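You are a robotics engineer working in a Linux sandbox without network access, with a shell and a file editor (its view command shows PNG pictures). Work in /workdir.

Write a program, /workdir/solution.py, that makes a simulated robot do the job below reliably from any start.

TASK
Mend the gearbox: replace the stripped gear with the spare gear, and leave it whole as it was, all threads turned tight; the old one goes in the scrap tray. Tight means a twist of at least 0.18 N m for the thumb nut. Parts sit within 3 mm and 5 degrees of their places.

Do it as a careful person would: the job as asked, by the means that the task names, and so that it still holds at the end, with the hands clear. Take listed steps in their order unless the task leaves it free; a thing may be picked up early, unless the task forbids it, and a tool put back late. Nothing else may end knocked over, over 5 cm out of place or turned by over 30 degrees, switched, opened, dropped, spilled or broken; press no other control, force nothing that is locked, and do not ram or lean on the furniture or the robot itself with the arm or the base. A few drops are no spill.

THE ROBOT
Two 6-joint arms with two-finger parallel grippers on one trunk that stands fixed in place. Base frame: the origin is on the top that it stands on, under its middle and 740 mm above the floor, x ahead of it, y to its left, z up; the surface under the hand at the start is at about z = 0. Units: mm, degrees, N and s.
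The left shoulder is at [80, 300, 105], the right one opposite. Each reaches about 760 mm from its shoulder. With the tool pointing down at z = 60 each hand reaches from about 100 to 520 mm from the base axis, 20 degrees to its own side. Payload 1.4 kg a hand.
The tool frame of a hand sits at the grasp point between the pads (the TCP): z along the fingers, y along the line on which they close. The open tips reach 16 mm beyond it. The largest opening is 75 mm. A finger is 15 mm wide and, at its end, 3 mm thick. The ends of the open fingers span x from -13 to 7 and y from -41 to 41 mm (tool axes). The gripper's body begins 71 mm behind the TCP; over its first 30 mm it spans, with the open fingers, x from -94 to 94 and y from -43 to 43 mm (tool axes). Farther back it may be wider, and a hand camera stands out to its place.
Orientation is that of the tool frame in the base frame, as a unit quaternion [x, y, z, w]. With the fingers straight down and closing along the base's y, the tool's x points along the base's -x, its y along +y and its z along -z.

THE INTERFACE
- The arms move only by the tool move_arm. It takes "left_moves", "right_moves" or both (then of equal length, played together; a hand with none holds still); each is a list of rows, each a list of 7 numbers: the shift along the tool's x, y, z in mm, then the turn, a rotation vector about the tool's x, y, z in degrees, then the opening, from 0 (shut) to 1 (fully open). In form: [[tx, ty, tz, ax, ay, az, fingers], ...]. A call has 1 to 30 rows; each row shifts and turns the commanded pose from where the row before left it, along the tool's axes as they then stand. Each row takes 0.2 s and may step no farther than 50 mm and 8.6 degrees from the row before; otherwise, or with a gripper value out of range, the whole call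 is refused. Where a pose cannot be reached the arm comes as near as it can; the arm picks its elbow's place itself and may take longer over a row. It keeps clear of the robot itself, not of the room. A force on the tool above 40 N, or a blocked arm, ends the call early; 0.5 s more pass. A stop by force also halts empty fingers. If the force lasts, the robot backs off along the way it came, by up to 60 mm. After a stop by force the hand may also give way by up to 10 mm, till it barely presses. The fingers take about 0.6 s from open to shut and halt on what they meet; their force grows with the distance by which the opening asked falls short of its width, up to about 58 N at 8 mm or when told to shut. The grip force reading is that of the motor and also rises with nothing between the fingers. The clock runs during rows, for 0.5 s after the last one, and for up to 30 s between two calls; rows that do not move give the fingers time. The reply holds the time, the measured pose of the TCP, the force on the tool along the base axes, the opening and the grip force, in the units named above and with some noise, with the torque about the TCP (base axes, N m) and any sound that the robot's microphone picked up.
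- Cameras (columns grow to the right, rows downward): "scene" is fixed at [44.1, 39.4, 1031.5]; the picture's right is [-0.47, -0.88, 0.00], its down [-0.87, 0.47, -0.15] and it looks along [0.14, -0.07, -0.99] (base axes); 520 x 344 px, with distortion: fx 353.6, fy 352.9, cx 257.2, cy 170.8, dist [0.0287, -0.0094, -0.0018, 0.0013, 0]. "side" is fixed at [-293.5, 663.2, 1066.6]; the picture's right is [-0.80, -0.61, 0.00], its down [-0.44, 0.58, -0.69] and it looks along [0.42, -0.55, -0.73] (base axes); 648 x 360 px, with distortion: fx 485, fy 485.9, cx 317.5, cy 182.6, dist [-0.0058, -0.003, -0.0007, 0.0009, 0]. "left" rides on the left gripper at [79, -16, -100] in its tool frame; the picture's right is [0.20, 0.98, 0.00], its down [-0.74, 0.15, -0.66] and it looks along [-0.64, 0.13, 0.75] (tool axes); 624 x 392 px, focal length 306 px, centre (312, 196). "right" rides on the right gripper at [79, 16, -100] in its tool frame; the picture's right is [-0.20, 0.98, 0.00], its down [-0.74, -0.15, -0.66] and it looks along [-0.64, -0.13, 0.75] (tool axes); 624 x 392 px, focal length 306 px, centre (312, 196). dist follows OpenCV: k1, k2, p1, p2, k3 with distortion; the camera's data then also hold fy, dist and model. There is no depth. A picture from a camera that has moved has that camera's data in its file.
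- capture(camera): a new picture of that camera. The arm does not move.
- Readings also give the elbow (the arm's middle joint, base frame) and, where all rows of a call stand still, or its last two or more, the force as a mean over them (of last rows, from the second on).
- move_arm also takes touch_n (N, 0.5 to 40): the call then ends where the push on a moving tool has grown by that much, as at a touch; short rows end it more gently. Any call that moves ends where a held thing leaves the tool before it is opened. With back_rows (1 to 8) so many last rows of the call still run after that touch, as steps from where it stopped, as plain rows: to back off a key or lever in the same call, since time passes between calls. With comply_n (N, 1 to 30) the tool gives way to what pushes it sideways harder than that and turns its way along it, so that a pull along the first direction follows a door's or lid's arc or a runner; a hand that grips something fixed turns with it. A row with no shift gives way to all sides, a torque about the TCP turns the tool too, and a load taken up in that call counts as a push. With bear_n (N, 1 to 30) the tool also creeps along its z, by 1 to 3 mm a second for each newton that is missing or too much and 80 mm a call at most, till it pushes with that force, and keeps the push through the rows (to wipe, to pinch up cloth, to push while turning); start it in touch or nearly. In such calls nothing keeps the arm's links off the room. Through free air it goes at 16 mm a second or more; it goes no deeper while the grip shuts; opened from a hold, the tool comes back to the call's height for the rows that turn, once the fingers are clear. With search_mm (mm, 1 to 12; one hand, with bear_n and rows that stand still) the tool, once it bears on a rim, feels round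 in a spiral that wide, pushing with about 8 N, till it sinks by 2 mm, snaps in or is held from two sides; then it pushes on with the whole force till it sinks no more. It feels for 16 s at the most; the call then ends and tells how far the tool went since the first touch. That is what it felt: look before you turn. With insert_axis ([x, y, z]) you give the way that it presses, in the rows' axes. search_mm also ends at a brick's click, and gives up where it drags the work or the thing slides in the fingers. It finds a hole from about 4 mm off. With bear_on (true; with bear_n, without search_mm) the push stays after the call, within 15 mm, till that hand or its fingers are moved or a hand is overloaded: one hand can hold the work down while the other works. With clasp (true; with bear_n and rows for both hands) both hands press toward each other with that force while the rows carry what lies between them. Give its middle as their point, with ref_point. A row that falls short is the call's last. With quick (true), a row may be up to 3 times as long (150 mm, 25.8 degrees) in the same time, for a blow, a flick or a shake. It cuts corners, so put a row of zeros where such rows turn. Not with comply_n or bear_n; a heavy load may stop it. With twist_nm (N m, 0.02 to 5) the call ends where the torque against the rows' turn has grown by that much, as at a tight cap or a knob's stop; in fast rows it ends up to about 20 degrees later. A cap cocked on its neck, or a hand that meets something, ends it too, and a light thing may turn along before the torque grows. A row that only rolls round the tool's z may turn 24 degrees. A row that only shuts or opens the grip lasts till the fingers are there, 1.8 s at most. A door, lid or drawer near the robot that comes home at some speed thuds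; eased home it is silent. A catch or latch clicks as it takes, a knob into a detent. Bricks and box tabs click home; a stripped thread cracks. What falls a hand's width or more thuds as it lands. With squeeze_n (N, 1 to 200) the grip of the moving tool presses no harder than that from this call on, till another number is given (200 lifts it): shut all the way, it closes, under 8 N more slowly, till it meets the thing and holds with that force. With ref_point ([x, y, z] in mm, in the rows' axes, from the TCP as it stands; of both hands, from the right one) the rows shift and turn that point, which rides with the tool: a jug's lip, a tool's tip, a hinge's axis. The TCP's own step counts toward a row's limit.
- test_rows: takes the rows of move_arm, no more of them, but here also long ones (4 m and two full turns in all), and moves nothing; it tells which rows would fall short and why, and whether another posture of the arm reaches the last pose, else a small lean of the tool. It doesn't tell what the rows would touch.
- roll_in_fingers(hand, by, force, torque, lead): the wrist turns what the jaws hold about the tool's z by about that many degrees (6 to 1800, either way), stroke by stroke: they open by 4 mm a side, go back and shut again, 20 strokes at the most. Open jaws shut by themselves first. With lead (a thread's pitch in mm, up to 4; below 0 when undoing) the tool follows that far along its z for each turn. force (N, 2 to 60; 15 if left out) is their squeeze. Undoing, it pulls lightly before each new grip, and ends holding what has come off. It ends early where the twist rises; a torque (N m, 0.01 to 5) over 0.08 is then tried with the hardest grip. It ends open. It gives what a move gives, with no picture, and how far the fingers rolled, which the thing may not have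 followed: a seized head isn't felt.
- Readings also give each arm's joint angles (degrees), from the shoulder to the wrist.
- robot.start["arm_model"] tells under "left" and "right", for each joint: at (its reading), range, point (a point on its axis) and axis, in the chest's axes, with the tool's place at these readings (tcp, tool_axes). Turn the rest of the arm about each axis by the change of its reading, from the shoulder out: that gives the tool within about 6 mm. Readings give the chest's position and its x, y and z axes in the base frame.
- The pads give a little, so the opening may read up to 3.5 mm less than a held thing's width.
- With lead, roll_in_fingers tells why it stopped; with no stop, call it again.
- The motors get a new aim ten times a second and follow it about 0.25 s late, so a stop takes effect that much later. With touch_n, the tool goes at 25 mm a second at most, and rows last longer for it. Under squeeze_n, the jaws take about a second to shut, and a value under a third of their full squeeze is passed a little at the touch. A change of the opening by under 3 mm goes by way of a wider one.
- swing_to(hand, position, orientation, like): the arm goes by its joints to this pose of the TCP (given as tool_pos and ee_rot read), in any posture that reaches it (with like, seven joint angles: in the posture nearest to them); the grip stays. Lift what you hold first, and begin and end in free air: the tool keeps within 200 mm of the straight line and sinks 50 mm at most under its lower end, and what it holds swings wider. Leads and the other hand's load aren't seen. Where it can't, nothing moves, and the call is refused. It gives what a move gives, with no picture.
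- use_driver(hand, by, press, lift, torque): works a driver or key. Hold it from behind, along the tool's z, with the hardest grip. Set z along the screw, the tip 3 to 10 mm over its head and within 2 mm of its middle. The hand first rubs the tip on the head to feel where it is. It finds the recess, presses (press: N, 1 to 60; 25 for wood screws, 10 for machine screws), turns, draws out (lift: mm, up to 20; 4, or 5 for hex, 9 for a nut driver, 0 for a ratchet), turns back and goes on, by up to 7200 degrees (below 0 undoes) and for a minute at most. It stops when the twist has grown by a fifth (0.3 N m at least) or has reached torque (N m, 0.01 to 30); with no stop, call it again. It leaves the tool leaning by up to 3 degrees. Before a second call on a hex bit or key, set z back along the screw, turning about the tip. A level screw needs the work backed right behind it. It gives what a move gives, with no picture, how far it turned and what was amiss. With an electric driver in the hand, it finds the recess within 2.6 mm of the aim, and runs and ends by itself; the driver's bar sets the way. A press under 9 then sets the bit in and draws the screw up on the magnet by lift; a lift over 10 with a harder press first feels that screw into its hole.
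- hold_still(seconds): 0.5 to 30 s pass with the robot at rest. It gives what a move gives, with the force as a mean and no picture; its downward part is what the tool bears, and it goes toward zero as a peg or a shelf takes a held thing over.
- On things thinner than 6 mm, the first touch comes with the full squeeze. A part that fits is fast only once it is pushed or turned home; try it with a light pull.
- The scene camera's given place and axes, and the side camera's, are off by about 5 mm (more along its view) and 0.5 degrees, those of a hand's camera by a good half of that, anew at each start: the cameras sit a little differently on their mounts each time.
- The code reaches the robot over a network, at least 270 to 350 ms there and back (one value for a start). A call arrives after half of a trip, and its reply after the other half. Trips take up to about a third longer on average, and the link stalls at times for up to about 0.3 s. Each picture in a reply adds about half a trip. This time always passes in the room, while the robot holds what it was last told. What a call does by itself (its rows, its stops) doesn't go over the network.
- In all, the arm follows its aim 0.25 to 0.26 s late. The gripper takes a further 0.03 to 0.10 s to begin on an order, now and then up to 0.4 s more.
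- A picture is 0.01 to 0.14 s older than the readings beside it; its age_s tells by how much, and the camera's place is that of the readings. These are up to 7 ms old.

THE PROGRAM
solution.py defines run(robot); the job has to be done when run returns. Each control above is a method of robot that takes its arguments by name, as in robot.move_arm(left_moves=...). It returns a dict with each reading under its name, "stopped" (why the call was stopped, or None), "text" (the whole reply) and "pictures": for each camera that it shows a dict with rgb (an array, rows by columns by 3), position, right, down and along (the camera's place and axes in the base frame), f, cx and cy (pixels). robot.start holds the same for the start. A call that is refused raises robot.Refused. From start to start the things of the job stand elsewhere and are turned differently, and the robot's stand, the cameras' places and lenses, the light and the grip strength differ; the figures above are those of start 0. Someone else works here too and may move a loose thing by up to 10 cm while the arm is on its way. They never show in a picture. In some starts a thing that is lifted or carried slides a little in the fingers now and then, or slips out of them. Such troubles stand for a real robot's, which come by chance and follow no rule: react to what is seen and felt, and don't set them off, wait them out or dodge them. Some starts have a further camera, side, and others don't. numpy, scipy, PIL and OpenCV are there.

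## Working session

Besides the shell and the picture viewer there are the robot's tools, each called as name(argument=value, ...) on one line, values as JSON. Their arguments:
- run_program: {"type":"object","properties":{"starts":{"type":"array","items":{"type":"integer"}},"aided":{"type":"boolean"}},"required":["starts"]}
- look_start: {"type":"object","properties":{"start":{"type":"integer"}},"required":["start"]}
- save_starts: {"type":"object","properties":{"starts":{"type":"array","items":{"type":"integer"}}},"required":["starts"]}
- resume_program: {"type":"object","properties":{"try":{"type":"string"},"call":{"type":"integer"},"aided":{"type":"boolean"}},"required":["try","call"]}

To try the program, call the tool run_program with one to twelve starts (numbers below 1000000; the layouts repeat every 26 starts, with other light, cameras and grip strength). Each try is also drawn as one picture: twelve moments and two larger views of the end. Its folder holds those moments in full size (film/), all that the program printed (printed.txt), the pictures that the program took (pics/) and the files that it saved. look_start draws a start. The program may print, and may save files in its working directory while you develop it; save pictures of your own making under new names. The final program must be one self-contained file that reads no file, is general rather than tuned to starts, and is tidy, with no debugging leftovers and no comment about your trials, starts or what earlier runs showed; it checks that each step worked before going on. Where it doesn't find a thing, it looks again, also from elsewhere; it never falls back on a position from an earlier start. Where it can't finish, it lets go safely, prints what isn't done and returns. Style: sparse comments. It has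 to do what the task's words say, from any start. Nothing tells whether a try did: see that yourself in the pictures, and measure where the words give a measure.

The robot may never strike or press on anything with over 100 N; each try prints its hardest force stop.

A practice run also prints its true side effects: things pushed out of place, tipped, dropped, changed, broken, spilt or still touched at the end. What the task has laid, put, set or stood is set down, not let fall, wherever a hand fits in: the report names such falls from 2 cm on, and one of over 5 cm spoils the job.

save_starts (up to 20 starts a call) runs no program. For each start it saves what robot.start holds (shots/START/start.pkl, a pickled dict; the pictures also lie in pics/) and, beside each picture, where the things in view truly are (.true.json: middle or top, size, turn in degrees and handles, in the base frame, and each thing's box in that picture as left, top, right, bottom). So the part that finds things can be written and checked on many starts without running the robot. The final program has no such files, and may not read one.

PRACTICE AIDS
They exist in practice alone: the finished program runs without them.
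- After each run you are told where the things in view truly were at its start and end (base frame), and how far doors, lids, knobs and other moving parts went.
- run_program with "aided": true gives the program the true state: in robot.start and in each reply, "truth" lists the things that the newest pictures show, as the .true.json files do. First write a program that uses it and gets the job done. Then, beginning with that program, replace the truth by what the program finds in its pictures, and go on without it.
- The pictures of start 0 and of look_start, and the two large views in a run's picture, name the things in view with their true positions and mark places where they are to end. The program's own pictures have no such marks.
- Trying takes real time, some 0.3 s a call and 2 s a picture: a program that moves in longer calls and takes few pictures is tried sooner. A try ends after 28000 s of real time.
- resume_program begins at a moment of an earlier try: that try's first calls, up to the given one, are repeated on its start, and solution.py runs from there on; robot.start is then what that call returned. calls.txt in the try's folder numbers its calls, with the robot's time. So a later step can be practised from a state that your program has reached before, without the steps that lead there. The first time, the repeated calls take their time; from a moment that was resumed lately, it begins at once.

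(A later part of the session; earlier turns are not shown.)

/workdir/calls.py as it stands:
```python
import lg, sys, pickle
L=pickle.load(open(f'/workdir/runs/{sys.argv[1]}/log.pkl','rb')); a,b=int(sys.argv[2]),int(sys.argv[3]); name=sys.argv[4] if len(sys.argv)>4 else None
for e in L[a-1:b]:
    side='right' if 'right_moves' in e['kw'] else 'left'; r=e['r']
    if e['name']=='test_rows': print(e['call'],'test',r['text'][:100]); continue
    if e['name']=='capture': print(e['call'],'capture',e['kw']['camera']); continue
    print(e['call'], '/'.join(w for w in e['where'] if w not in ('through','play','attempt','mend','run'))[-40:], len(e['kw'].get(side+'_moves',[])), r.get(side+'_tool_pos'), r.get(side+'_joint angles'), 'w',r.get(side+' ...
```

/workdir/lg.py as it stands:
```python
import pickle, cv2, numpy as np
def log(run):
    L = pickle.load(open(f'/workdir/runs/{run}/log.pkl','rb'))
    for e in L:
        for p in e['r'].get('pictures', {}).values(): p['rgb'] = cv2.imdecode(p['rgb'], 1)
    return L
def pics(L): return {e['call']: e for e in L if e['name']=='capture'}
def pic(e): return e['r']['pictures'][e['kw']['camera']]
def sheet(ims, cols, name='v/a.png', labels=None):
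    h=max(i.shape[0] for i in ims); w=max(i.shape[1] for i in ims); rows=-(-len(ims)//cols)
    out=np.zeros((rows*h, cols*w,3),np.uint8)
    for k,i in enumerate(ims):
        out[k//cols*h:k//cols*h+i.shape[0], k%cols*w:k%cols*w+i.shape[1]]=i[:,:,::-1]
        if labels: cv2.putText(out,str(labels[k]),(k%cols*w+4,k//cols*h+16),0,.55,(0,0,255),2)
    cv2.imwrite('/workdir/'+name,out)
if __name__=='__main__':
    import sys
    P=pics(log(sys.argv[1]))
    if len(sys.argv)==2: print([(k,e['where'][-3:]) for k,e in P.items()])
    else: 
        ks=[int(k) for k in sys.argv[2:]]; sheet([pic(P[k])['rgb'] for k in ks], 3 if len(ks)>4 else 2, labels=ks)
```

run_program(starts=[13,14,15,16,18,21,26,27], aided=true)

```text
start 13: the program ran to its end; ended at 1269 s after 629 calls; force stops 0; side effects: none; picture: runs/034_start13/film.png
truly, at the start (base frame, mm): motor pinion middle [299.0, -115.0, 61.0], turned -45.0 degrees; output gear middle [349.0, -166.0, 66.0], turned -45.0 degrees; spare gear middle [159.0, -163.0, 14.0], turned -133.0 degrees; bearing plate middle [330.0, -146.0, 87.0], turned -45.0 degrees; thumb nut middle [279.0, -95.0, 92.0], turned -45.0 degrees; thumb nut middle [381.0, -197.0, 92.0], turned -45.0 degrees; stripped gear middle [323.0, -139.0, 66.0], turned -45.0 degrees; scrap top [170.0, -1.0, 4.0], turned -53.0 degrees; gearbox leaflet middle [482.0, 96.0, 133.0], turned -40.0 degrees; scrap tray middle [170.0, -1.0, 14.0], turned -53.0 degrees
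truly, at the end (base frame, mm): motor pinion middle [299.0, -115.0, 61.0], turned -45.0 degrees; output gear middle [349.0, -166.0, 66.0], turned -45.0 degrees; spare gear middle [154.0, 123.0, 17.0], turned 24.0 degrees; bearing plate middle [288.0, -186.0, 7.0], turned -45.0 degrees; thumb nut middle [168.0, -10.0, 11.0], turned -110.0 degrees; thumb nut middle [426.0, -278.0, 7.0], turned 65.0 degrees; stripped gear middle [171.0, 0.0, 32.0], turned -95.0 degrees; scrap top [170.0, -1.0, 4.0], turned -53.0 degrees; cross screwdriver middle [-183.0, 522.0, 101.0], turned -45.0 degrees; tool block middle [-212.0, 552.0, 35.0], turned -45.0 degrees; scrap tray middle [170.0, -1.0, 14.0], turned -53.0 degrees
[152 321s] DROP thumb nut [120 -11  87] -> [162  24   7] 180
[152 321s] the thumb nut slipped out of the fingers; trying again
[230 461s] DROP bearing plate [-10 -81  64] -> [ -8 -61   7] 0
[230 461s] the bearing plate slipped out of the fingers; trying again
[255 504s] DROP stripped gear [-81  68  60] -> [-77 173  14] 0
[255 504s] the stripped gear slipped out of the fingers; trying again
[288 557s] the stripped gear is no longer where it was seen; trying again
[347 645s] DROP spare gear [-11 -77  56] -> [-45 -90  14] 0
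[347 645s] the spare gear slipped out of the fingers; trying again
[375 686s] DROP spare gear [-9  2 99] -> [-55 173  17] 140
[375 686s] the spare gear slipped out of the fingers; trying again
[419 780s] the spare gear was not found; trying again
[477 930s] the spare gear lies where the fingers do not get at it; trying again
[562 1124s] the spare gear is no longer where it was seen; trying again
[581 1168s] the spare gear is no longer where it was seen; trying again
[622 1252s]   !! ['right hand out of reach, approached as far as the arm can: row 3 (row 3: the arm would meet the other arm; short by 18.0 mm and 2.0
[622 1252s] the right arm does not get to [148. 124. 159.]; trying again
[624 1255s]   !! ['right hand out of reach, approached as far as the arm can: row 1 (row 1: the arm would meet the other arm; short by 10.0 mm and 2.0
[624 1255s] the right arm does not get to [152. 151. 168.]; trying again
[626 1257s]   !! ['right hand out of reach, approached as far as the arm can: row 1 (row 1: the arm would meet the other arm; short by 10.0 mm and 2.0
[626 1257s] the right arm does not get to [152. 151. 167.]; giving up
[626 1257s] Stopped: the spare gear could not be handled. Not done: fit the spare gear, put the bearing plate back, tighten a thumb nut, tighten a thu
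[629 1269s] end

start 14: the program ran to its end; ended at 564 s after 256 calls; force stops 0; side effects: none; picture: runs/034_start14/film.png
truly, at the start (base frame, mm): motor pinion middle [380.0, 196.0, 61.0], turned -135.0 degrees; output gear middle [329.0, 146.0, 66.0], turned -135.0 degrees; spare gear middle [184.0, -40.0, 14.0], turned 8.0 degrees; bearing plate middle [349.0, 165.0, 87.0], turned -135.0 degrees; thumb nut middle [400.0, 216.0, 92.0], turned -135.0 degrees; thumb nut middle [298.0, 114.0, 92.0], turned -135.0 degrees; stripped gear middle [356.0, 172.0, 66.0], turned -135.0 degrees; scrap top [549.0, 260.0, 4.0], turned -173.0 degrees; box of circlips middle [362.0, -345.0, 37.0], turned -137.0 degrees; box of motor brushes middle [273.0, -446.0, 37.0], turned -132.0 degrees; scrap tray middle [549.0, 260.0, 14.0], turned -173.0 degrees; gearbox leaflet middle [567.0, -43.0, 133.0], turned -134.0 degrees
truly, at the end (base frame, mm): motor pinion middle [380.0, 196.0, 61.0], turned -135.0 degrees; output gear middle [329.0, 146.0, 66.0], turned -135.0 degrees; spare gear middle [184.0, -40.0, 14.0], turned 8.0 degrees; bearing plate middle [349.0, 165.0, 87.0], turned -135.0 degrees; thumb nut middle [317.0, 365.0, 7.0], turned -53.0 degrees; thumb nut middle [298.0, 114.0, 92.0], turned -135.0 degrees; stripped gear middle [356.0, 172.0, 66.0], turned -135.0 degrees; scrap top [549.0, 260.0, 4.0], turned -173.0 degrees; box of motor brushes middle [273.0, -446.0, 37.0], turned -132.0 degrees; box of circlips middle [362.0, -345.0, 37.0], turned -137.0 degrees
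[80 171s]   !! ['heard: thud']
[82 174s] DROP thumb nut [-131   -2   91] -> [-239  -11   10] 40
[82 174s] the thumb nut slipped out of the fingers; trying again
[108 223s] the thumb nut slipped out of the fingers; trying again
[187 376s] the thumb nut could not be set down; trying again
[197 396s]   !! ['heard: thud']
[199 399s] DROP thumb nut [-116 -176  108] -> [-123 -159    7] 180
[199 399s] the thumb nut slipped out of the fingers; trying again
[207 416s] the thumb nut lies where the fingers do not get at it; trying again
[215 432s] the thumb nut lies where the fingers do not get at it; trying again
[235 499s] the thumb nut lies where the fingers do not get at it; trying again
[243 516s] the thumb nut lies where the fingers do not get at it; trying again
[256 564s] the thumb nut lies where the fingers do not get at it; giving up
[256 564s] Stopped: the thumb nut could not be handled. Not done: take off a thumb nut, take off a thumb nut, lift off the bearing plate, scrap the st
[256 564s] end

start 15: the program ran to its end; ended at 1578 s after 1000 calls; force stops 1, the hardest at 46 N; side effects: none; picture: runs/034_start15/film.png
truly, at the start (base frame, mm): motor pinion middle [380.0, 196.0, 61.0], turned -135.0 degrees; output gear middle [329.0, 146.0, 66.0], turned -135.0 degrees; spare gear middle [133.0, 124.0, 14.0], turned -135.0 degrees; bearing plate middle [349.0, 165.0, 87.0], turned -135.0 degrees; thumb nut middle [400.0, 216.0, 92.0], turned -135.0 degrees; thumb nut middle [298.0, 114.0, 92.0], turned -135.0 degrees; stripped gear middle [356.0, 172.0, 66.0], turned -135.0 degrees; scrap top [495.0, 341.0, 4.0], turned -15.0 degrees; box of circlips middle [362.0, -345.0, 37.0], turned -137.0 degrees; scrap tray middle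 [495.0, 341.0, 14.0], turned -15.0 degrees; box of motor brushes middle [273.0, -446.0, 37.0], turned -132.0 degrees; gearbox leaflet middle [540.0, -10.0, 133.0], turned -131.0 degrees
truly, at the end (base frame, mm): motor pinion middle [380.0, 196.0, 61.0], turned -128.0 degrees; output gear middle [329.0, 146.0, 66.0], turned -135.0 degrees; spare gear middle [356.0, 172.0, 66.0], turned -56.0 degrees; bearing plate middle [241.0, 250.0, 7.0], turned 55.0 degrees; thumb nut middle [384.0, 310.0, 7.0], turned 165.0 degrees; thumb nut middle [238.0, 53.0, 7.0], turned 136.0 degrees; stripped gear middle [493.0, 344.0, 18.0], turned 133.0 degrees; scrap top [495.0, 341.0, 4.0], turned -15.0 degrees; box of motor brushes middle [273.0, -446.0, 37.0], turned -132.0 degrees; box of circlips middle [362.0, -345.0, 37.0], turned -137.0 degrees; scrap tray middle [495.0, 341.0, 14.0], turned -15.0 degrees
[217 432s] DROP stripped gear [-70 -59  73] -> [-49 -54  14] 0
[217 432s] the stripped gear slipped out of the fingers; trying again
[282 544s] DROP spare gear [-10   0 102] -> [-13  -1 111] 1
[319 593s] the bearing plate is no longer where it was seen; trying again
[331 615s] the bearing plate is no longer where it was seen; trying again
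[387 700s] DROP bearing plate [-12 -37  96] -> [ -6 -61   7] 0
[387 700s] the bearing plate slipped out of the fingers; trying again
[451 801s] DROP bearing plate [-13   4  91] -> [ -23 -158    7] 180
[451 801s] the bearing plate slipped out of the fingers; trying again
[482 861s]   !! ['stopped in row 26 (left hand): the force on the tool passed its limit at 46 N (the readings are from after the stop); the commanded 
[613 1067s] there is no good grip on the bearing plate; trying again
[712 1195s] there is no good grip on the bearing plate; trying again
[808 1320s] there is no good grip on the bearing plate; trying again
[906 1448s] there is no good grip on the bearing plate; trying again
[998 1570s] there is no good grip on the bearing plate; giving up
[998 1570s] Stopped: the bearing plate could not be handled. Not done: put the bearing plate back, tighten a thumb nut, tighten a thumb nut.
[1000 1578s] end

start 16: the program ran to its end; ended at 1083 s after 423 calls; force stops 0; side effects: none; picture: runs/034_start16/film.png
truly, at the start (base frame, mm): motor pinion middle [309.0, 125.0, 61.0], turned -135.0 degrees; output gear middle [259.0, 75.0, 66.0], turned -135.0 degrees; spare gear middle [199.0, 149.0, 14.0], turned 127.0 degrees; bearing plate middle [278.0, 94.0, 87.0], turned -135.0 degrees; thumb nut middle [329.0, 145.0, 92.0], turned -135.0 degrees; thumb nut middle [227.0, 43.0, 92.0], turned -135.0 degrees; stripped gear middle [285.0, 102.0, 66.0], turned -135.0 degrees; scrap top [332.0, 321.0, 4.0], turned -106.0 degrees; scrap tray middle [332.0, 321.0, 14.0], turned -106.0 degrees; box of circlips middle [292.0, -415.0, 37.0], turned -137.0 degrees; box of motor brushes middle [202.0, -517.0, 37.0], turned -132.0 degrees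; gearbox leaflet middle [519.0, 13.0, 133.0], turned -125.0 degrees
truly, at the end (base frame, mm): motor pinion middle [309.0, 125.0, 61.0], turned -135.0 degrees; output gear middle [259.0, 75.0, 66.0], turned -135.0 degrees; spare gear middle [199.0, 149.0, 14.0], turned 127.0 degrees; bearing plate middle [278.0, 94.0, 87.0], turned -135.0 degrees; thumb nut middle [388.0, 214.0, 7.0], turned 161.0 degrees; thumb nut middle [-307.0, -20.0, 12.0], turned -34.0 degrees; stripped gear middle [285.0, 102.0, 66.0], turned -135.0 degrees; scrap top [332.0, 321.0, 4.0], turned -106.0 degrees; box of motor brushes middle [202.0, -517.0, 37.0], turned -132.0 degrees; box of circlips middle [292.0, -415.0, 37.0], turned -137.0 degrees; scrap tray middle [332.0, 321.0, 14.0], turned -106.0 degrees
[150 323s]   !! ['heard: thud']
[152 326s] DROP thumb nut [ 90  -2 103] -> [ 502 -338   12] 87
[152 326s] the thumb nut slipped out of the fingers; trying again
[180 395s] the thumb nut was not found; trying again
[211 479s] the thumb nut was not found; trying again
[257 616s] the thumb nut was not found; trying again
[298 724s] the thumb nut was not found; trying again
[318 786s]   !! ['the right forearm leant on something, up to 19 N']
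[320 789s]   !! ['the right forearm leant on something, up to 24 N', 'stopped in row 5 (right hand): the arm was blocked (forearm on something outside
[322 796s] the right arm was stopped on its way: stopped in row 5 (right hand): the arm was blocked (forearm on something outside); the commanded pose
[353 883s] the thumb nut was not found; trying again
[384 968s] the thumb nut was not found; trying again
[423 1083s] the thumb nut was not found; giving up
[423 1083s] Stopped: the thumb nut could not be handled. Not done: take off a thumb nut, lift off the bearing plate, scrap the stripped gear, fit the 
[423 1083s] end

start 18: the program ran to its end; ended at 487 s after 242 calls; force stops 0; side effects: none; picture: runs/034_start18/film.png
truly, at the start (base frame, mm): motor pinion middle [380.0, 196.0, 61.0], turned -135.0 degrees; output gear middle [329.0, 146.0, 66.0], turned -135.0 degrees; spare gear middle [245.0, 4.0, 14.0], turned 32.0 degrees; bearing plate middle [349.0, 165.0, 87.0], turned -135.0 degrees; thumb nut middle [400.0, 216.0, 92.0], turned -135.0 degrees; thumb nut middle [298.0, 114.0, 92.0], turned -135.0 degrees; stripped gear middle [356.0, 172.0, 66.0], turned -135.0 degrees; scrap top [449.0, 378.0, 4.0], turned -98.0 degrees; scrap tray middle [449.0, 378.0, 14.0], turned -98.0 degrees; box of circlips middle [362.0, -345.0, 37.0], turned -137.0 degrees; gearbox leaflet middle [513.0, -3.0, 133.0], turned -137.0 degrees; box of motor brushes middle [273.0, -446.0, 37.0], turned -132.0 degrees
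truly, at the end (base frame, mm): motor pinion middle [380.0, 196.0, 61.0], turned -135.0 degrees; output gear middle [329.0, 146.0, 66.0], turned -135.0 degrees; spare gear middle [245.0, 4.0, 14.0], turned 32.0 degrees; bearing plate middle [349.0, 165.0, 87.0], turned -135.0 degrees; thumb nut middle [599.0, 312.0, 7.0], turned 77.0 degrees; thumb nut middle [298.0, 114.0, 92.0], turned -135.0 degrees; stripped gear middle [356.0, 172.0, 66.0], turned -135.0 degrees; scrap top [449.0, 378.0, 4.0], turned -98.0 degrees; box of motor brushes middle [273.0, -446.0, 37.0], turned -132.0 degrees; box of circlips middle [362.0, -345.0, 37.0], turned -137.0 degrees; scrap tray middle [449.0, 378.0, 14.0], turned -98.0 degrees
[80 178s] the thumb nut slipped out of the fingers; trying again
[101 214s] the thumb nut slipped out of the fingers; trying again
[117 243s]   !! ["stopped in row 3 (left hand): the force on the tool changed by as much as was asked; the commanded pose now lies on the row's line, 
[119 247s] no grip on the thumb nut; trying again
[138 283s]   !! ["stopped in row 1 (left hand): the force on the tool changed by as much as was asked; the commanded pose now lies on the row's line, 
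[140 286s] no grip on the thumb nut; trying again
[156 317s]   !! ["stopped in row 3 (left hand): the force on the tool changed by as much as was asked; the commanded pose now lies on the row's line, 
[158 320s] no grip on the thumb nut; trying again
[177 356s]   !! ["stopped in row 4 (left hand): the force on the tool changed by as much as was asked; the commanded pose now lies on the row's line, 
[179 360s] no grip on the thumb nut; trying again
[196 395s]   !! ["stopped in row 2 (left hand): the force on the tool changed by as much as was asked; the commanded pose now lies on the row's line, 
[198 399s] no grip on the thumb nut; trying again
[218 434s]   !! ["stopped in row 2 (left hand): the force on the tool changed by as much as was asked; the commanded pose now lies on the row's line, 
[220 438s] no grip on the thumb nut; trying again
[238 473s]   !! ["stopped in row 3 (left hand): the force on the tool changed by as much as was asked; the commanded pose now lies on the row's line, 
[240 477s] no grip on the thumb nut; giving up
[240 477s] Stopped: the thumb nut could not be handled. Not done: take off a thumb nut, take off a thumb nut, lift off the bearing plate, scrap the st
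[242 487s] end

start 21: the program ran to its end; ended at 839 s after 371 calls; force stops 0; side effects: none; picture: runs/034_start21/film.png
truly, at the start (base frame, mm): motor pinion middle [380.0, 196.0, 61.0], turned -135.0 degrees; output gear middle [329.0, 146.0, 66.0], turned -135.0 degrees; spare gear middle [311.0, -20.0, 14.0], turned 19.0 degrees; bearing plate middle [349.0, 165.0, 87.0], turned -135.0 degrees; thumb nut middle [400.0, 216.0, 92.0], turned -135.0 degrees; thumb nut middle [298.0, 114.0, 92.0], turned -135.0 degrees; stripped gear middle [356.0, 172.0, 66.0], turned -135.0 degrees; scrap top [477.0, 365.0, 4.0], turned 50.0 degrees; scrap tray middle [477.0, 365.0, 14.0], turned 50.0 degrees; box of circlips middle [362.0, -345.0, 37.0], turned -137.0 degrees; box of motor brushes middle [273.0, -446.0, 37.0], turned -132.0 degrees; gearbox leaflet middle [600.0, 17.0, 133.0], turned -144.0 degrees
truly, at the end (base frame, mm): motor pinion middle [380.0, 196.0, 61.0], turned -135.0 degrees; output gear middle [329.0, 146.0, 66.0], turned -135.0 degrees; spare gear middle [311.0, -20.0, 14.0], turned 19.0 degrees; bearing plate middle [349.0, 165.0, 87.0], turned -135.0 degrees; thumb nut middle [344.0, 292.0, 7.0], turned 177.0 degrees; stripped gear middle [356.0, 172.0, 66.0], turned -135.0 degrees; scrap top [477.0, 365.0, 4.0], turned 50.0 degrees; box of motor brushes middle [273.0, -446.0, 37.0], turned -132.0 degrees; box of circlips middle [362.0, -345.0, 37.0], turned -137.0 degrees; scrap tray middle [477.0, 365.0, 14.0], turned 50.0 degrees
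[158 325s] DROP thumb nut [ 88   0 104] -> [ 360 -156   12] 87
[158 325s] the thumb nut slipped out of the fingers; trying again
[185 384s] the thumb nut was not found; trying again
[212 443s] the thumb nut was not found; trying again
[235 510s]   !! ['the right forearm leant on something, up to 21 N', 'stopped in row 15 (right hand): the arm was blocked; the commanded pose is now t
[237 515s] the right arm was stopped on its way: stopped in row 15 (right hand): the arm was blocked; the commanded pose is now the measured one; tryi
[264 575s] the thumb nut was not found; trying again
[291 634s] the thumb nut was not found; trying again
[313 702s]   !! ['the right forearm leant on something, up to 14 N', 'stopped in row 15 (right hand): the arm was blocked; the commanded pose is now t
[315 710s] the right arm was stopped on its way: stopped in row 15 (right hand): the arm was blocked; the commanded pose is now the measured one; tryi
[342 771s] the thumb nut was not found; trying again
[369 830s] the thumb nut was not found; giving up
[369 830s] Stopped: the thumb nut could not be handled. Not done: take off a thumb nut, lift off the bearing plate, scrap the stripped gear, fit the s
[371 839s] end

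start 26: the program ran to its end; ended at 1628 s after 1026 calls; force stops 0; side effects: none; picture: runs/034_start26/film.png
truly, at the start (base frame, mm): motor pinion middle [280.0, -93.0, 61.0], turned -90.0 degrees; output gear middle [280.0, -164.0, 66.0], turned -90.0 degrees; spare gear middle [268.0, -291.0, 14.0], turned 103.0 degrees; bearing plate middle [280.0, -137.0, 87.0], turned -90.0 degrees; thumb nut middle [280.0, -65.0, 92.0], turned -90.0 degrees; thumb nut middle [280.0, -209.0, 92.0], turned -90.0 degrees; stripped gear middle [280.0, -126.0, 66.0], turned -90.0 degrees; scrap top [145.0, 133.0, 4.0], turned -123.0 degrees; gearbox leaflet middle [520.0, -37.0, 133.0], turned -83.0 degrees; scrap tray middle [145.0, 133.0, 14.0], turned -123.0 degrees; box of circlips middle [650.0, -488.0, 37.0], turned -92.0 degrees; cross screwdriver middle [390.0, 699.0, 101.0], turned -90.0 degrees; box of motor brushes middle [658.0, -623.0, 37.0], turned -87.0 degrees; tool block middle [390.0, 740.0, 35.0], turned -90.0 degrees
truly, at the end (base frame, mm): motor pinion middle [280.0, -93.0, 61.0], turned -85.0 degrees; output gear middle [280.0, -164.0, 66.0], turned -91.0 degrees; spare gear middle [280.0, -126.0, 66.0], turned 122.0 degrees; bearing plate middle [280.0, -137.0, 87.0], turned -90.0 degrees; thumb nut middle [280.0, -65.0, 91.0], turned -42.0 degrees; thumb nut middle [280.0, -209.0, 91.0], turned -166.0 degrees; stripped gear middle [144.0, 138.0, 18.0], turned -13.0 degrees; scrap top [145.0, 133.0, 4.0], turned -123.0 degrees; scrap tray middle [145.0, 133.0, 14.0], turned -123.0 degrees; cross screwdriver middle [390.0, 699.0, 101.0], turned -90.0 degrees; tool block middle [390.0, 740.0, 35.0], turned -90.0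 degrees
[82 180s] DROP thumb nut [-109   -3  103] -> [-72  -2  98] 0
[82 180s] the thumb nut slipped out of the fingers; trying again
[294 537s] DROP spare gear [ 93   4 104] -> [125  -3  14] 0
[294 537s] the spare gear slipped out of the fingers; trying again
[336 602s] DROP spare gear [-11  -5  97] -> [-11  -2  74] 1
[336 602s] the spare gear slipped out of the fingers; trying again
[391 680s] DROP bearing plate [-17 -47  90] -> [  0 -69   7] 0
[391 680s] the bearing plate slipped out of the fingers; trying again
[467 791s] DROP bearing plate [126  93  54] -> [129  94   7] 0
[467 791s] the bearing plate slipped out of the fingers; trying again
[668 1033s] the bearing plate does not go onto its pins; trying again
[743 1138s] DROP thumb nut [108   3 105] -> [117 -30   7] 180
[743 1138s] the thumb nut slipped out of the fingers; trying again
[1026 1628s] end

start 27: the program ran to its end; ended at 1499 s after 714 calls; force stops 0; side effects: none; picture: runs/034_start27/film.png
truly, at the start (base frame, mm): motor pinion middle [299.0, -115.0, 61.0], turned -45.0 degrees; output gear middle [349.0, -166.0, 66.0], turned -45.0 degrees; spare gear middle [352.0, -379.0, 14.0], turned -124.0 degrees; bearing plate middle [330.0, -146.0, 87.0], turned -45.0 degrees; thumb nut middle [279.0, -95.0, 92.0], turned -45.0 degrees; thumb nut middle [381.0, -197.0, 92.0], turned -45.0 degrees; stripped gear middle [323.0, -139.0, 66.0], turned -45.0 degrees; scrap top [161.0, -19.0, 4.0], turned -104.0 degrees; gearbox leaflet middle [485.0, 14.0, 133.0], turned -48.0 degrees; scrap tray middle [161.0, -19.0, 14.0], turned -104.0 degrees
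truly, at the end (base frame, mm): motor pinion middle [299.0, -115.0, 61.0], turned -45.0 degrees; output gear middle [349.0, -166.0, 66.0], turned -45.0 degrees; spare gear middle [133.0, -328.0, 14.0], turned -26.0 degrees; bearing plate middle [245.0, -251.0, 7.0], turned -24.0 degrees; thumb nut middle [221.0, -166.0, 7.0], turned 148.0 degrees; thumb nut middle [410.0, -248.0, 7.0], turned 54.0 degrees; stripped gear middle [161.0, -17.0, 18.0], turned -21.0 degrees; scrap top [161.0, -19.0, 4.0], turned -104.0 degrees; cross screwdriver middle [-183.0, 522.0, 101.0], turned -45.0 degrees; tool block middle [-212.0, 552.0, 35.0], turned -45.0 degrees; scrap tray middle [161.0, -19.0, 14.0], turned -104.0 degrees
w 2 (row 2: the arm would meet the robot's body; short by 3.0 mm and 0.
[451 897s] the spare gear lies where the fingers do not get at it; trying again
[482 988s] the spare gear lies where the fingers do not get at it; trying again
[495 1031s]   !! ['the left forearm leant on something, up to 16 N']
[497 1040s]   !! ['the left forearm leant on something, up to 12 N']
[509 1078s]   !! ['left hand out of reach, approached as far as the arm can: row 17 (row 17: the arm would meet the other arm; short by 14.0 mm and 2.
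[528 1117s]   !! ["stopped in row 2 (left hand): the force on the tool changed by as much as was asked; the commanded pose now lies on the row's line,
[532 1133s] no grip on the spare gear; trying again
[558 1193s] the spare gear is no longer where it was seen; trying again
[588 1266s]   !! ["stopped in row 3 (right hand): the force on the tool changed by as much as was asked; the commanded pose now lies on the row's line
[590 1269s] no grip on the spare gear; trying again
[644 1324s] the spare gear lies where the fingers do not get at it; trying again
[678 1387s] the right arm does not reach [ 136. -329.  163.]; trying again
[688 1428s]   !! ['left hand out of reach, approached as far as the arm can: row 17 (row 17: the arm would meet the other arm; short by 12.0 mm and 1.
[690 1433s]   !! ['the left forearm leant on something, up to 10 N']
[696 1455s]   !! ["left hand out of reach, approached as far as the arm can: row 18 (row 18: the arm would meet the robot's body; short by 6.0 mm and 
[698 1458s]   !! ["left hand out of reach, approached as far as the arm can: row 6 (row 6: the arm would meet the robot's body; short by 7.0 mm and 3.
[703 1471s]   !! ['left hand out of reach, approached as far as the arm can: row 19 (row 19: the arm would meet the other arm; short by 11.0 mm and 1.
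[705 1474s]   !! ["left hand out of reach, approached as far as the arm can: row 9 (row 9: the arm would meet the robot's body; short by 2.0 mm and 3.
[707 1476s]   !! ["left hand out of reach, approached as far as the arm can: row 3 (row 3: the arm would meet the robot's body; short by 4.0 mm and 5.
[709 1478s]   !! ["left hand out of reach, approached as far as the arm can: row 3 (row 3: the arm would meet the robot's body; short by 1.0 mm and 6.
[714 1499s] the spare gear was not found; giving up
[714 1499s] Stopped: the spare gear could not be handled. Not done: fit the spare gear, put the bearing plate back, tighten a thumb nut, tighten a thu
[714 1499s] end
```

```bash
cd /workdir && awk -F'[][ ]' '$2>=60' runs/034_start18/trace.txt | cut -c1-230 | head -70
```

```text
[60 138s] pull_off False [-2.25 -0.99  0.36] ([400.0, 216.0, 96.0], -41.0, 0)
[63 144s] settle 1.18 [-0.02 -0.25  0.2  -0.23  0.   -0.16]
[64 146s] close_on thumb nut 24.0 41.9 [ 1.84  0.25 21.08]
[65 149s] stroke [-0.48 -1.05 -0.5 ] [9.1, -2.7, 3.6] -0.13 24.0
[66 151s] pull_off False [-1.61 -0.73 -0.25] ([400.0, 216.0, 96.0], 177.0, 0)
[70 158s] settle 0.45 [-0.07 -0.34  0.28 -0.24  0.   -0.2 ]
[71 159s] close_on thumb nut 24.1 41.2 [ 0.59  0.73 19.35]
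[72 163s] stroke [-1.38 -0.61 -0.47] [6.5, 0.0, 2.6] -0.11 24.3
[73 164s] pull_off False [-2.55 -0.14 -0.21] ([400.0, 216.0, 97.0], 36.0, 0)
[76 170s] settle 1.08 [-0.04 -0.37  0.34 -0.27  0.   -0.27]
[77 172s] close_on thumb nut 23.9 41.9 [ 1.42  0.34 20.28]
[78 176s] stroke [-0.62 -1.07 -0.41] [1.3, -0.5, 0.4] -0.07 23.8
[80 178s]   !! ['stopped in row 2 (left hand): the held thing left the tool; the commanded pose is now the measured one']
[80 178s] the thumb nut slipped out of the fingers; trying again
[80 178s] == recover thumb nut
[84 186s] sight 0.92 227 [ 1.12  1.04  1.33 -0.2   0.33 -0.29]
[84 186s] measure thumb nut True 0.96 67 [-0.09  0.13  5.6  -0.05 -0.   -0.  ] [399.85 212.66  91.1 ] tilt 0.1 ([400.0, 216.0, 98.0], -98.0, 0)
[84 186s] == remove thumb nut
[86 191s] sight 0.83 314 [-0.97  0.78 -0.79 -0.28 -0.54  0.28]
[87 193s] settle 1.10 [ 0.05 -0.29  0.18 -0.17  0.05 -0.17]
[89 195s] settle 0.58 [ 0.09 -0.18  0.17 -0.12  0.13 -0.12]
[90 197s] close_on thumb nut 24.1 41.8 [ 1.38  0.65 18.29]
[91 198s]   !! ['stopped in row 3 (left hand): the torque grew by the amount asked; the commanded pose is now the measured one']
[91 198s] stroke [-0.02 -0.25  0.37] [3.0, -3.2, 2.8] 0.05 24.1
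[92 199s] pull_off False [-1.21  0.03  0.82] ([400.0, 216.0, 97.0], -109.0, 0)
[95 203s] settle 1.00 [ 0.02 -0.16  0.14 -0.1   0.06 -0.12]
[96 204s] close_on thumb nut 23.7 41.8 [ 1.52  0.53 20.56]
[97 208s] stroke [-1.08 -0.38 -0.97] [5.8, -1.7, 2.4] -0.02 23.7
[99 211s] pull_off True [-0.96 -0.65 15.04] ([400.0, 216.0, 114.0], 111.0, 1)
[99 211s] == park
[100 211s] free_spot [348. 292.   0.] 0
[101 214s]   !! ['heard: thud', 'stopped in row 9 (left hand): the held thing left the tool; the commanded pose is now the measured one']
[101 214s] the thumb nut slipped out of the fingers; trying again
[101 214s] == recover thumb nut
[105 222s] sight 0.93 222 [ 0.6   1.27  0.41 -0.34  0.34 -0.34]
[105 222s] measure thumb nut False 0.01 1 [-0.   -0.03 -0.6   0.03 -0.    0.  ] [399.7  212.69  85.5 ] tilt 0.0 ([298.0, 114.0, 92.0], -135.0, 0)
[107 226s] sight 0.93 168 [ 0.29 -1.79 -0.15  0.1  -0.35  0.33]
[107 226s] measure thumb nut False 0.04 3 [-0.03 -0.    0.68  0.   -0.03 -0.  ] [399.7  212.69  85.5 ] tilt 0.0 ([298.0, 114.0, 92.0], -135.0, 0)
[107 226s] == remove thumb nut
[107 226s] == find thumb nut
[109 229s] measure thumb nut True 0.80 61 [-2.07 -0.31 -1.83  0.01 -0.01  0.  ] [595.07 310.31  -1.83] tilt 0.0 ([597.0, 314.0, 7.0], 76.0, 180)
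[109 229s] inverted thumb nut ([597.0, 314.0, 7.0], 76.0, 180)
[109 229s] == rescue thumb nut
[110 229s] any_grasp w 25 lean 20 cam 0.3 heading -121 [0.   0.   9.55] [   8.21   51.54   61.56   58.23  108.45 -110.26]
[113 240s] settle 1.45 [-0.02 -0.12  0.19 -0.19 -0.01 -0.07]
[114 240s] track True [598.65 308.07   8.15] ([597.0, 314.0, 7.0], 76.0, 180)
[115 241s] settle 1.15 [-0.05  0.12 -0.03 -0.02 -0.05  0.02]
[116 241s] track True [598.98 306.64   8.46] ([597.0, 314.0, 7.0], 76.0, 180)
[117 243s]   !! ["stopped in row 3 (left hand): the force on the tool changed by as much as was asked; the commanded pose now lies on the row's line, as far along as the tool got"]
[119 247s] no grip on the thumb nut; trying again
[119 247s] == recover thumb nut
[124 258s] sight 0.92 222 [ 0.43  1.05 -0.22 -0.07  0.27 -0.25]
[124 258s] measure thumb nut False 0.01 1 [ 0.   -0.03 -0.5   0.03  0.    0.  ] [399.7  212.69  85.5 ] tilt 0.0 ([298.0, 114.0, 92.0], -135.0, 0)
[126 261s] sight 0.90 169 [ 0.3  -1.38  0.62  0.18 -0.15  0.14]
[126 261s] measure thumb nut False 0.06 4 [-0.04  0.01  0.96 -0.01 -0.04 -0.  ] [399.7  212.69  85.5 ] tilt 0.0 ([298.0, 114.0, 92.0], -135.0, 0)
[126 261s] == remove thumb nut
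[126 261s] == find thumb nut
[128 266s] measure thumb nut True 0.83 64 [-2.06 -2.99 -0.26 -0.   -0.01  0.  ] [601.04 309.63  -1.35] tilt 0.0 ([597.0, 314.0, 7.0], 76.0, 180)
[128 266s] inverted thumb nut ([597.0, 314.0, 7.0], 76.0, 180)
[128 266s] == rescue thumb nut
[129 266s] any_grasp w 25 lean 20 cam 0.3 heading 119 [0.   0.   9.55] [-12.27  55.11  54.84  62.54  70.88 111.59]
[133 279s] settle 0.34 [-0.1  -0.13  0.22 -0.27  0.04 -0.07]
[134 279s] track True [599.2  306.83   8.18] ([597.0, 314.0, 7.0], 76.0, 180)
[136 281s] settle 0.90 [-0.11 -0.19  0.17 -0.16  0.1  -0.19]
[137 281s] track True [598.92 304.66   7.95] ([597.0, 314.0, 7.0], 76.0, 180)
[138 283s]   !! ["stopped in row 1 (left hand): the force on the tool changed by as much as was asked; the commanded pose now lies on the row's line, as far along as the tool got"]
[140 286s] no grip on the thumb nut; trying again
[140 286s] == recover thumb nut
[145 298s] sight 0.93 232 [ 0.61  1.53 -0.71  0.03  0.23 -0.27]
[145 298s] measure thumb nut False 0.01 1 [ 0.   -0.04 -0.86  0.05  0.    0.  ] [399.7  212.69  85.5 ] tilt 0.0 ([298.0, 114.0, 92.0], -135.0, 0)
```

View /workdir/runs/034_start18/film.png

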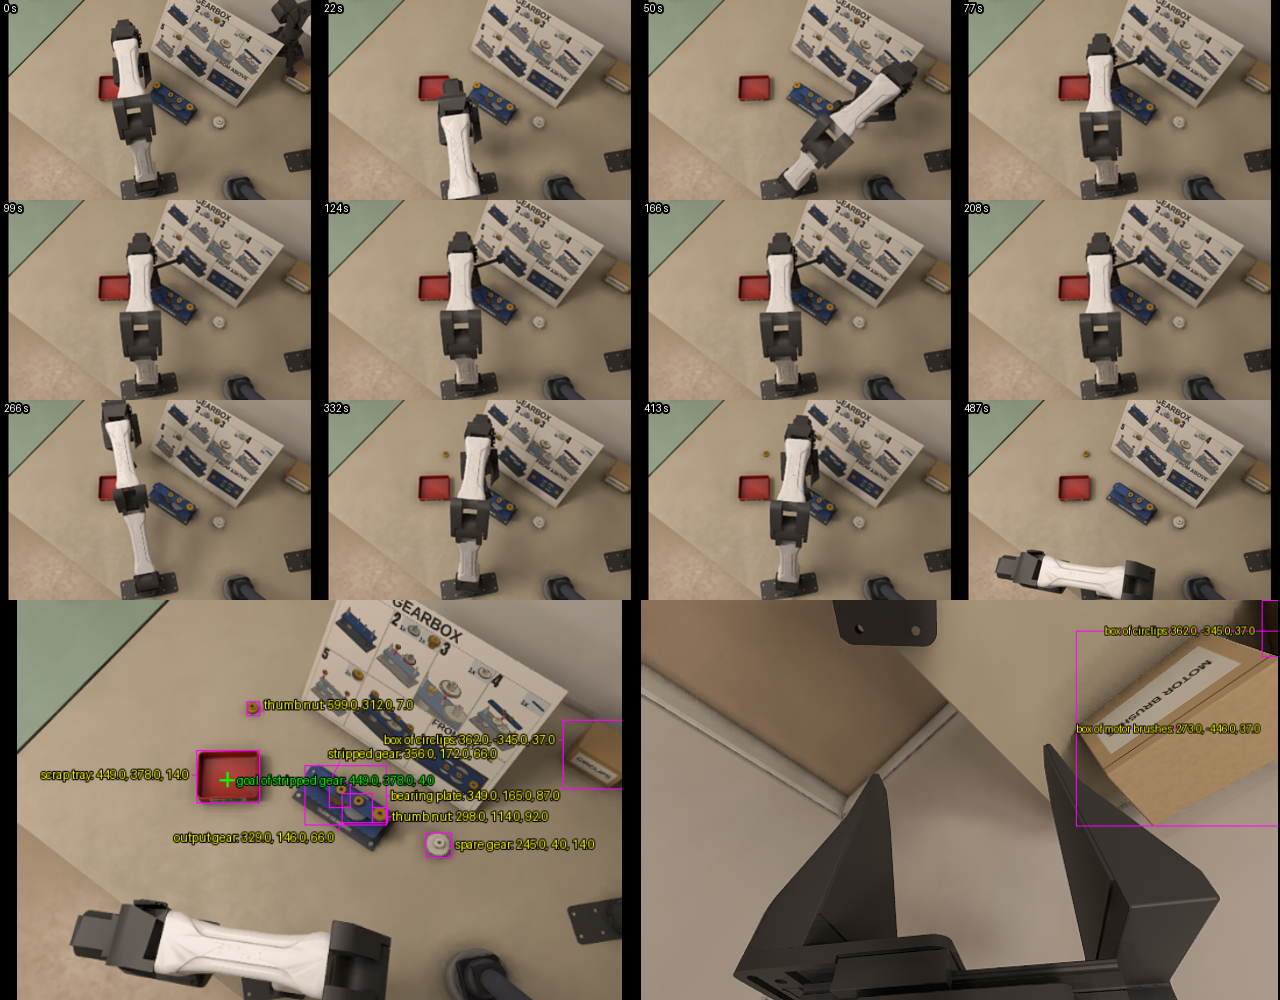

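```bash
cd /workdir && python calls.py 034_start18 110 120 nut | cut -c1-260; python calls.py 034_start18 130 140 nut | cut -c1-260; python lg.py 034_start18 109 114 116 137
```

```text
110 test every row is in reach
111 set_right/rescue/travel/follow/move/move 22 [588.6, 309.0, 149.4] [9.1, 52.3, 0.0, 29.6, 86.6, 108.7, -109.1] w 39.7 0.1 [-9.1, 1.0, -3.5] -0.02 ([597.0, 314.0, 7.0], 76.0, 180) ([298.0, 114.0, 92.0], -135.0, 0)
112 odule>/remove/set_right/rescue/move/move 4 [586.8, 308.6, 45.3] [9.2, 49.7, 0.0, 57.9, 64.3, 108.7, -109.5] w 39.7 0.0 [-1.9, 0.1, -0.1] -0.02 ([597.0, 314.0, 7.0], 76.0, 180) ([298.0, 114.0, 92.0], -135.0, 0)
113 ove/set_right/rescue/settle/correct/move 2 [587.9, 309.8, 37.7] [9.0, 49.7, 0.0, 59.6, 62.1, 108.7, -109.5] w 39.7 0.0 [2.0, -0.8, 1.0] 0.0 ([597.0, 314.0, 7.0], 76.0, 180) ([298.0, 114.0, 92.0], -135.0, 0)
114 capture left
115 ove/set_right/rescue/settle/correct/move 1 [591.2, 307.4, 37.6] [9.2, 50.3, 0.0, 58.6, 62.1, 108.7, -109.4] w 39.7 0.1 [-11.1, 3.1, -0.8] -0.06 ([597.0, 314.0, 7.0], 76.0, 180) ([298.0, 114.0, 92.0], -135.0, 0)
116 capture left
117 le>/remove/set_right/rescue/correct/move 6 [591.0, 309.3, 34.0] [8.9, 51.0, 0.0, 58.0, 62.5, 108.3, -109.5] w 39.7 0.1 [-7.8, 0.9, -2.8] -0.01 ([597.0, 314.0, 7.0], 76.0, 180) ([298.0, 114.0, 92.0], -135.0, 0)
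118 move/set_right/rescue/close_on/grip/move 1 [592.0, 307.9, 35.9] [9.1, 51.3, 0.0, 57.1, 63.1, 108.3, -109.2] w 0.0 10.7 [0.4, 0.4, 0.2] -0.02 ([597.0, 314.0, 7.0], 76.0, 180) ([298.0, 114.0, 92.0], -135.0, 0)
119 move/set_right/rescue/close_on/grip/move 1 [592.1, 307.9, 35.9] [9.1, 51.3, 0.0, 57.1, 63.1, 108.3, -109.2] w 39.8 0.0 [0.4, 0.3, 0.3] 0.02 ([597.0, 314.0, 7.0], 76.0, 180) ([298.0, 114.0, 92.0], -135.0, 0)
120 ain/_run_code/<module>/recover/grip/move 1 [592.0, 307.9, 35.8] [9.1, 51.3, 0.0, 57.1, 63.1, 108.3, -109.2] w 39.8 0.0 [1.7, -0.4, 0.3] 0.03 ([597.0, 314.0, 7.0], 76.0, 180) ([298.0, 114.0, 92.0], -135.0, 0)
130 set_right/rescue/travel/follow/move/move 22 [596.5, 326.4, 143.5] [-13.0, 53.8, 0.0, 28.8, 85.4, 70.2, 111.1] w 39.8 0.1 [13.7, 3.8, 3.0] -0.07 ([597.0, 314.0, 7.0], 76.0, 180) ([298.0, 114.0, 92.0], -135.0, 0)
131 odule>/remove/set_right/rescue/move/move 4 [598.9, 326.8, 49.2] [-12.9, 54.3, 0.0, 48.7, 69.4, 70.7, 111.1] w 39.8 0.1 [3.2, 0.7, 0.5] -0.01 ([597.0, 314.0, 7.0], 76.0, 180) ([298.0, 114.0, 92.0], -135.0, 0)
132 ove/set_right/rescue/settle/correct/move 2 [594.5, 328.7, 30.0] [-13.2, 54.4, 0.0, 52.7, 66.3, 70.7, 111.0] w 39.8 0.1 [0.2, -0.1, 0.8] 0.05 ([597.0, 314.0, 7.0], 76.0, 180) ([298.0, 114.0, 92.0], -135.0, 0)
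133 ove/set_right/rescue/settle/correct/move 1 [595.5, 328.5, 35.2] [-13.1, 54.4, 0.0, 51.6, 67.1, 70.7, 110.5] w 39.8 0.0 [3.6, 1.4, -1.9] 0.01 ([597.0, 314.0, 7.0], 76.0, 180) ([298.0, 114.0, 92.0], -135.0, 0)
134 capture left
135 ove/set_right/rescue/settle/correct/move 1 [592.3, 326.3, 33.4] [-12.9, 52.6, 0.0, 55.3, 64.8, 70.9, 111.2] w 39.8 0.1 [5.9, 3.0, 0.1] -0.01 ([597.0, 314.0, 7.0], 76.0, 180) ([298.0, 114.0, 92.0], -135.0, 0)
136 ove/set_right/rescue/settle/correct/move 1 [593.1, 326.2, 35.3] [-12.9, 52.6, 0.0, 54.8, 65.1, 70.9, 111.2] w 39.8 0.1 [-8.8, -2.3, -1.4] -0.01 ([597.0, 314.0, 7.0], 76.0, 180) ([298.0, 114.0, 92.0], -135.0, 0)
137 capture left
138 le>/remove/set_right/rescue/correct/move 6 [593.8, 327.4, 37.7] [-12.9, 52.9, 0.0, 53.6, 66.0, 71.1, 111.0] w 39.8 0.0 [2.3, 1.0, 0.1] 0.01 ([597.0, 314.0, 7.0], 76.0, 180) ([298.0, 114.0, 92.0], -135.0, 0)
139 move/set_right/rescue/close_on/grip/move 1 [593.7, 327.3, 37.8] [-12.9, 52.9, 0.0, 53.7, 66.0, 71.2, 111.0] w 0.0 0.1 [2.2, 0.2, -0.2] -0.03 ([597.0, 314.0, 7.0], 76.0, 180) ([298.0, 114.0, 92.0], -135.0, 0)
140 move/set_right/rescue/close_on/grip/move 1 [592.5, 326.7, 37.3] [-12.9, 52.9, 0.0, 53.6, 66.4, 71.2, 111.0] w 40.1 0.1 [-1.8, -0.3, -0.8] 0.01 ([597.0, 314.0, 7.0], 76.0, 180) ([298.0, 114.0, 92.0], -135.0, 0)
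```

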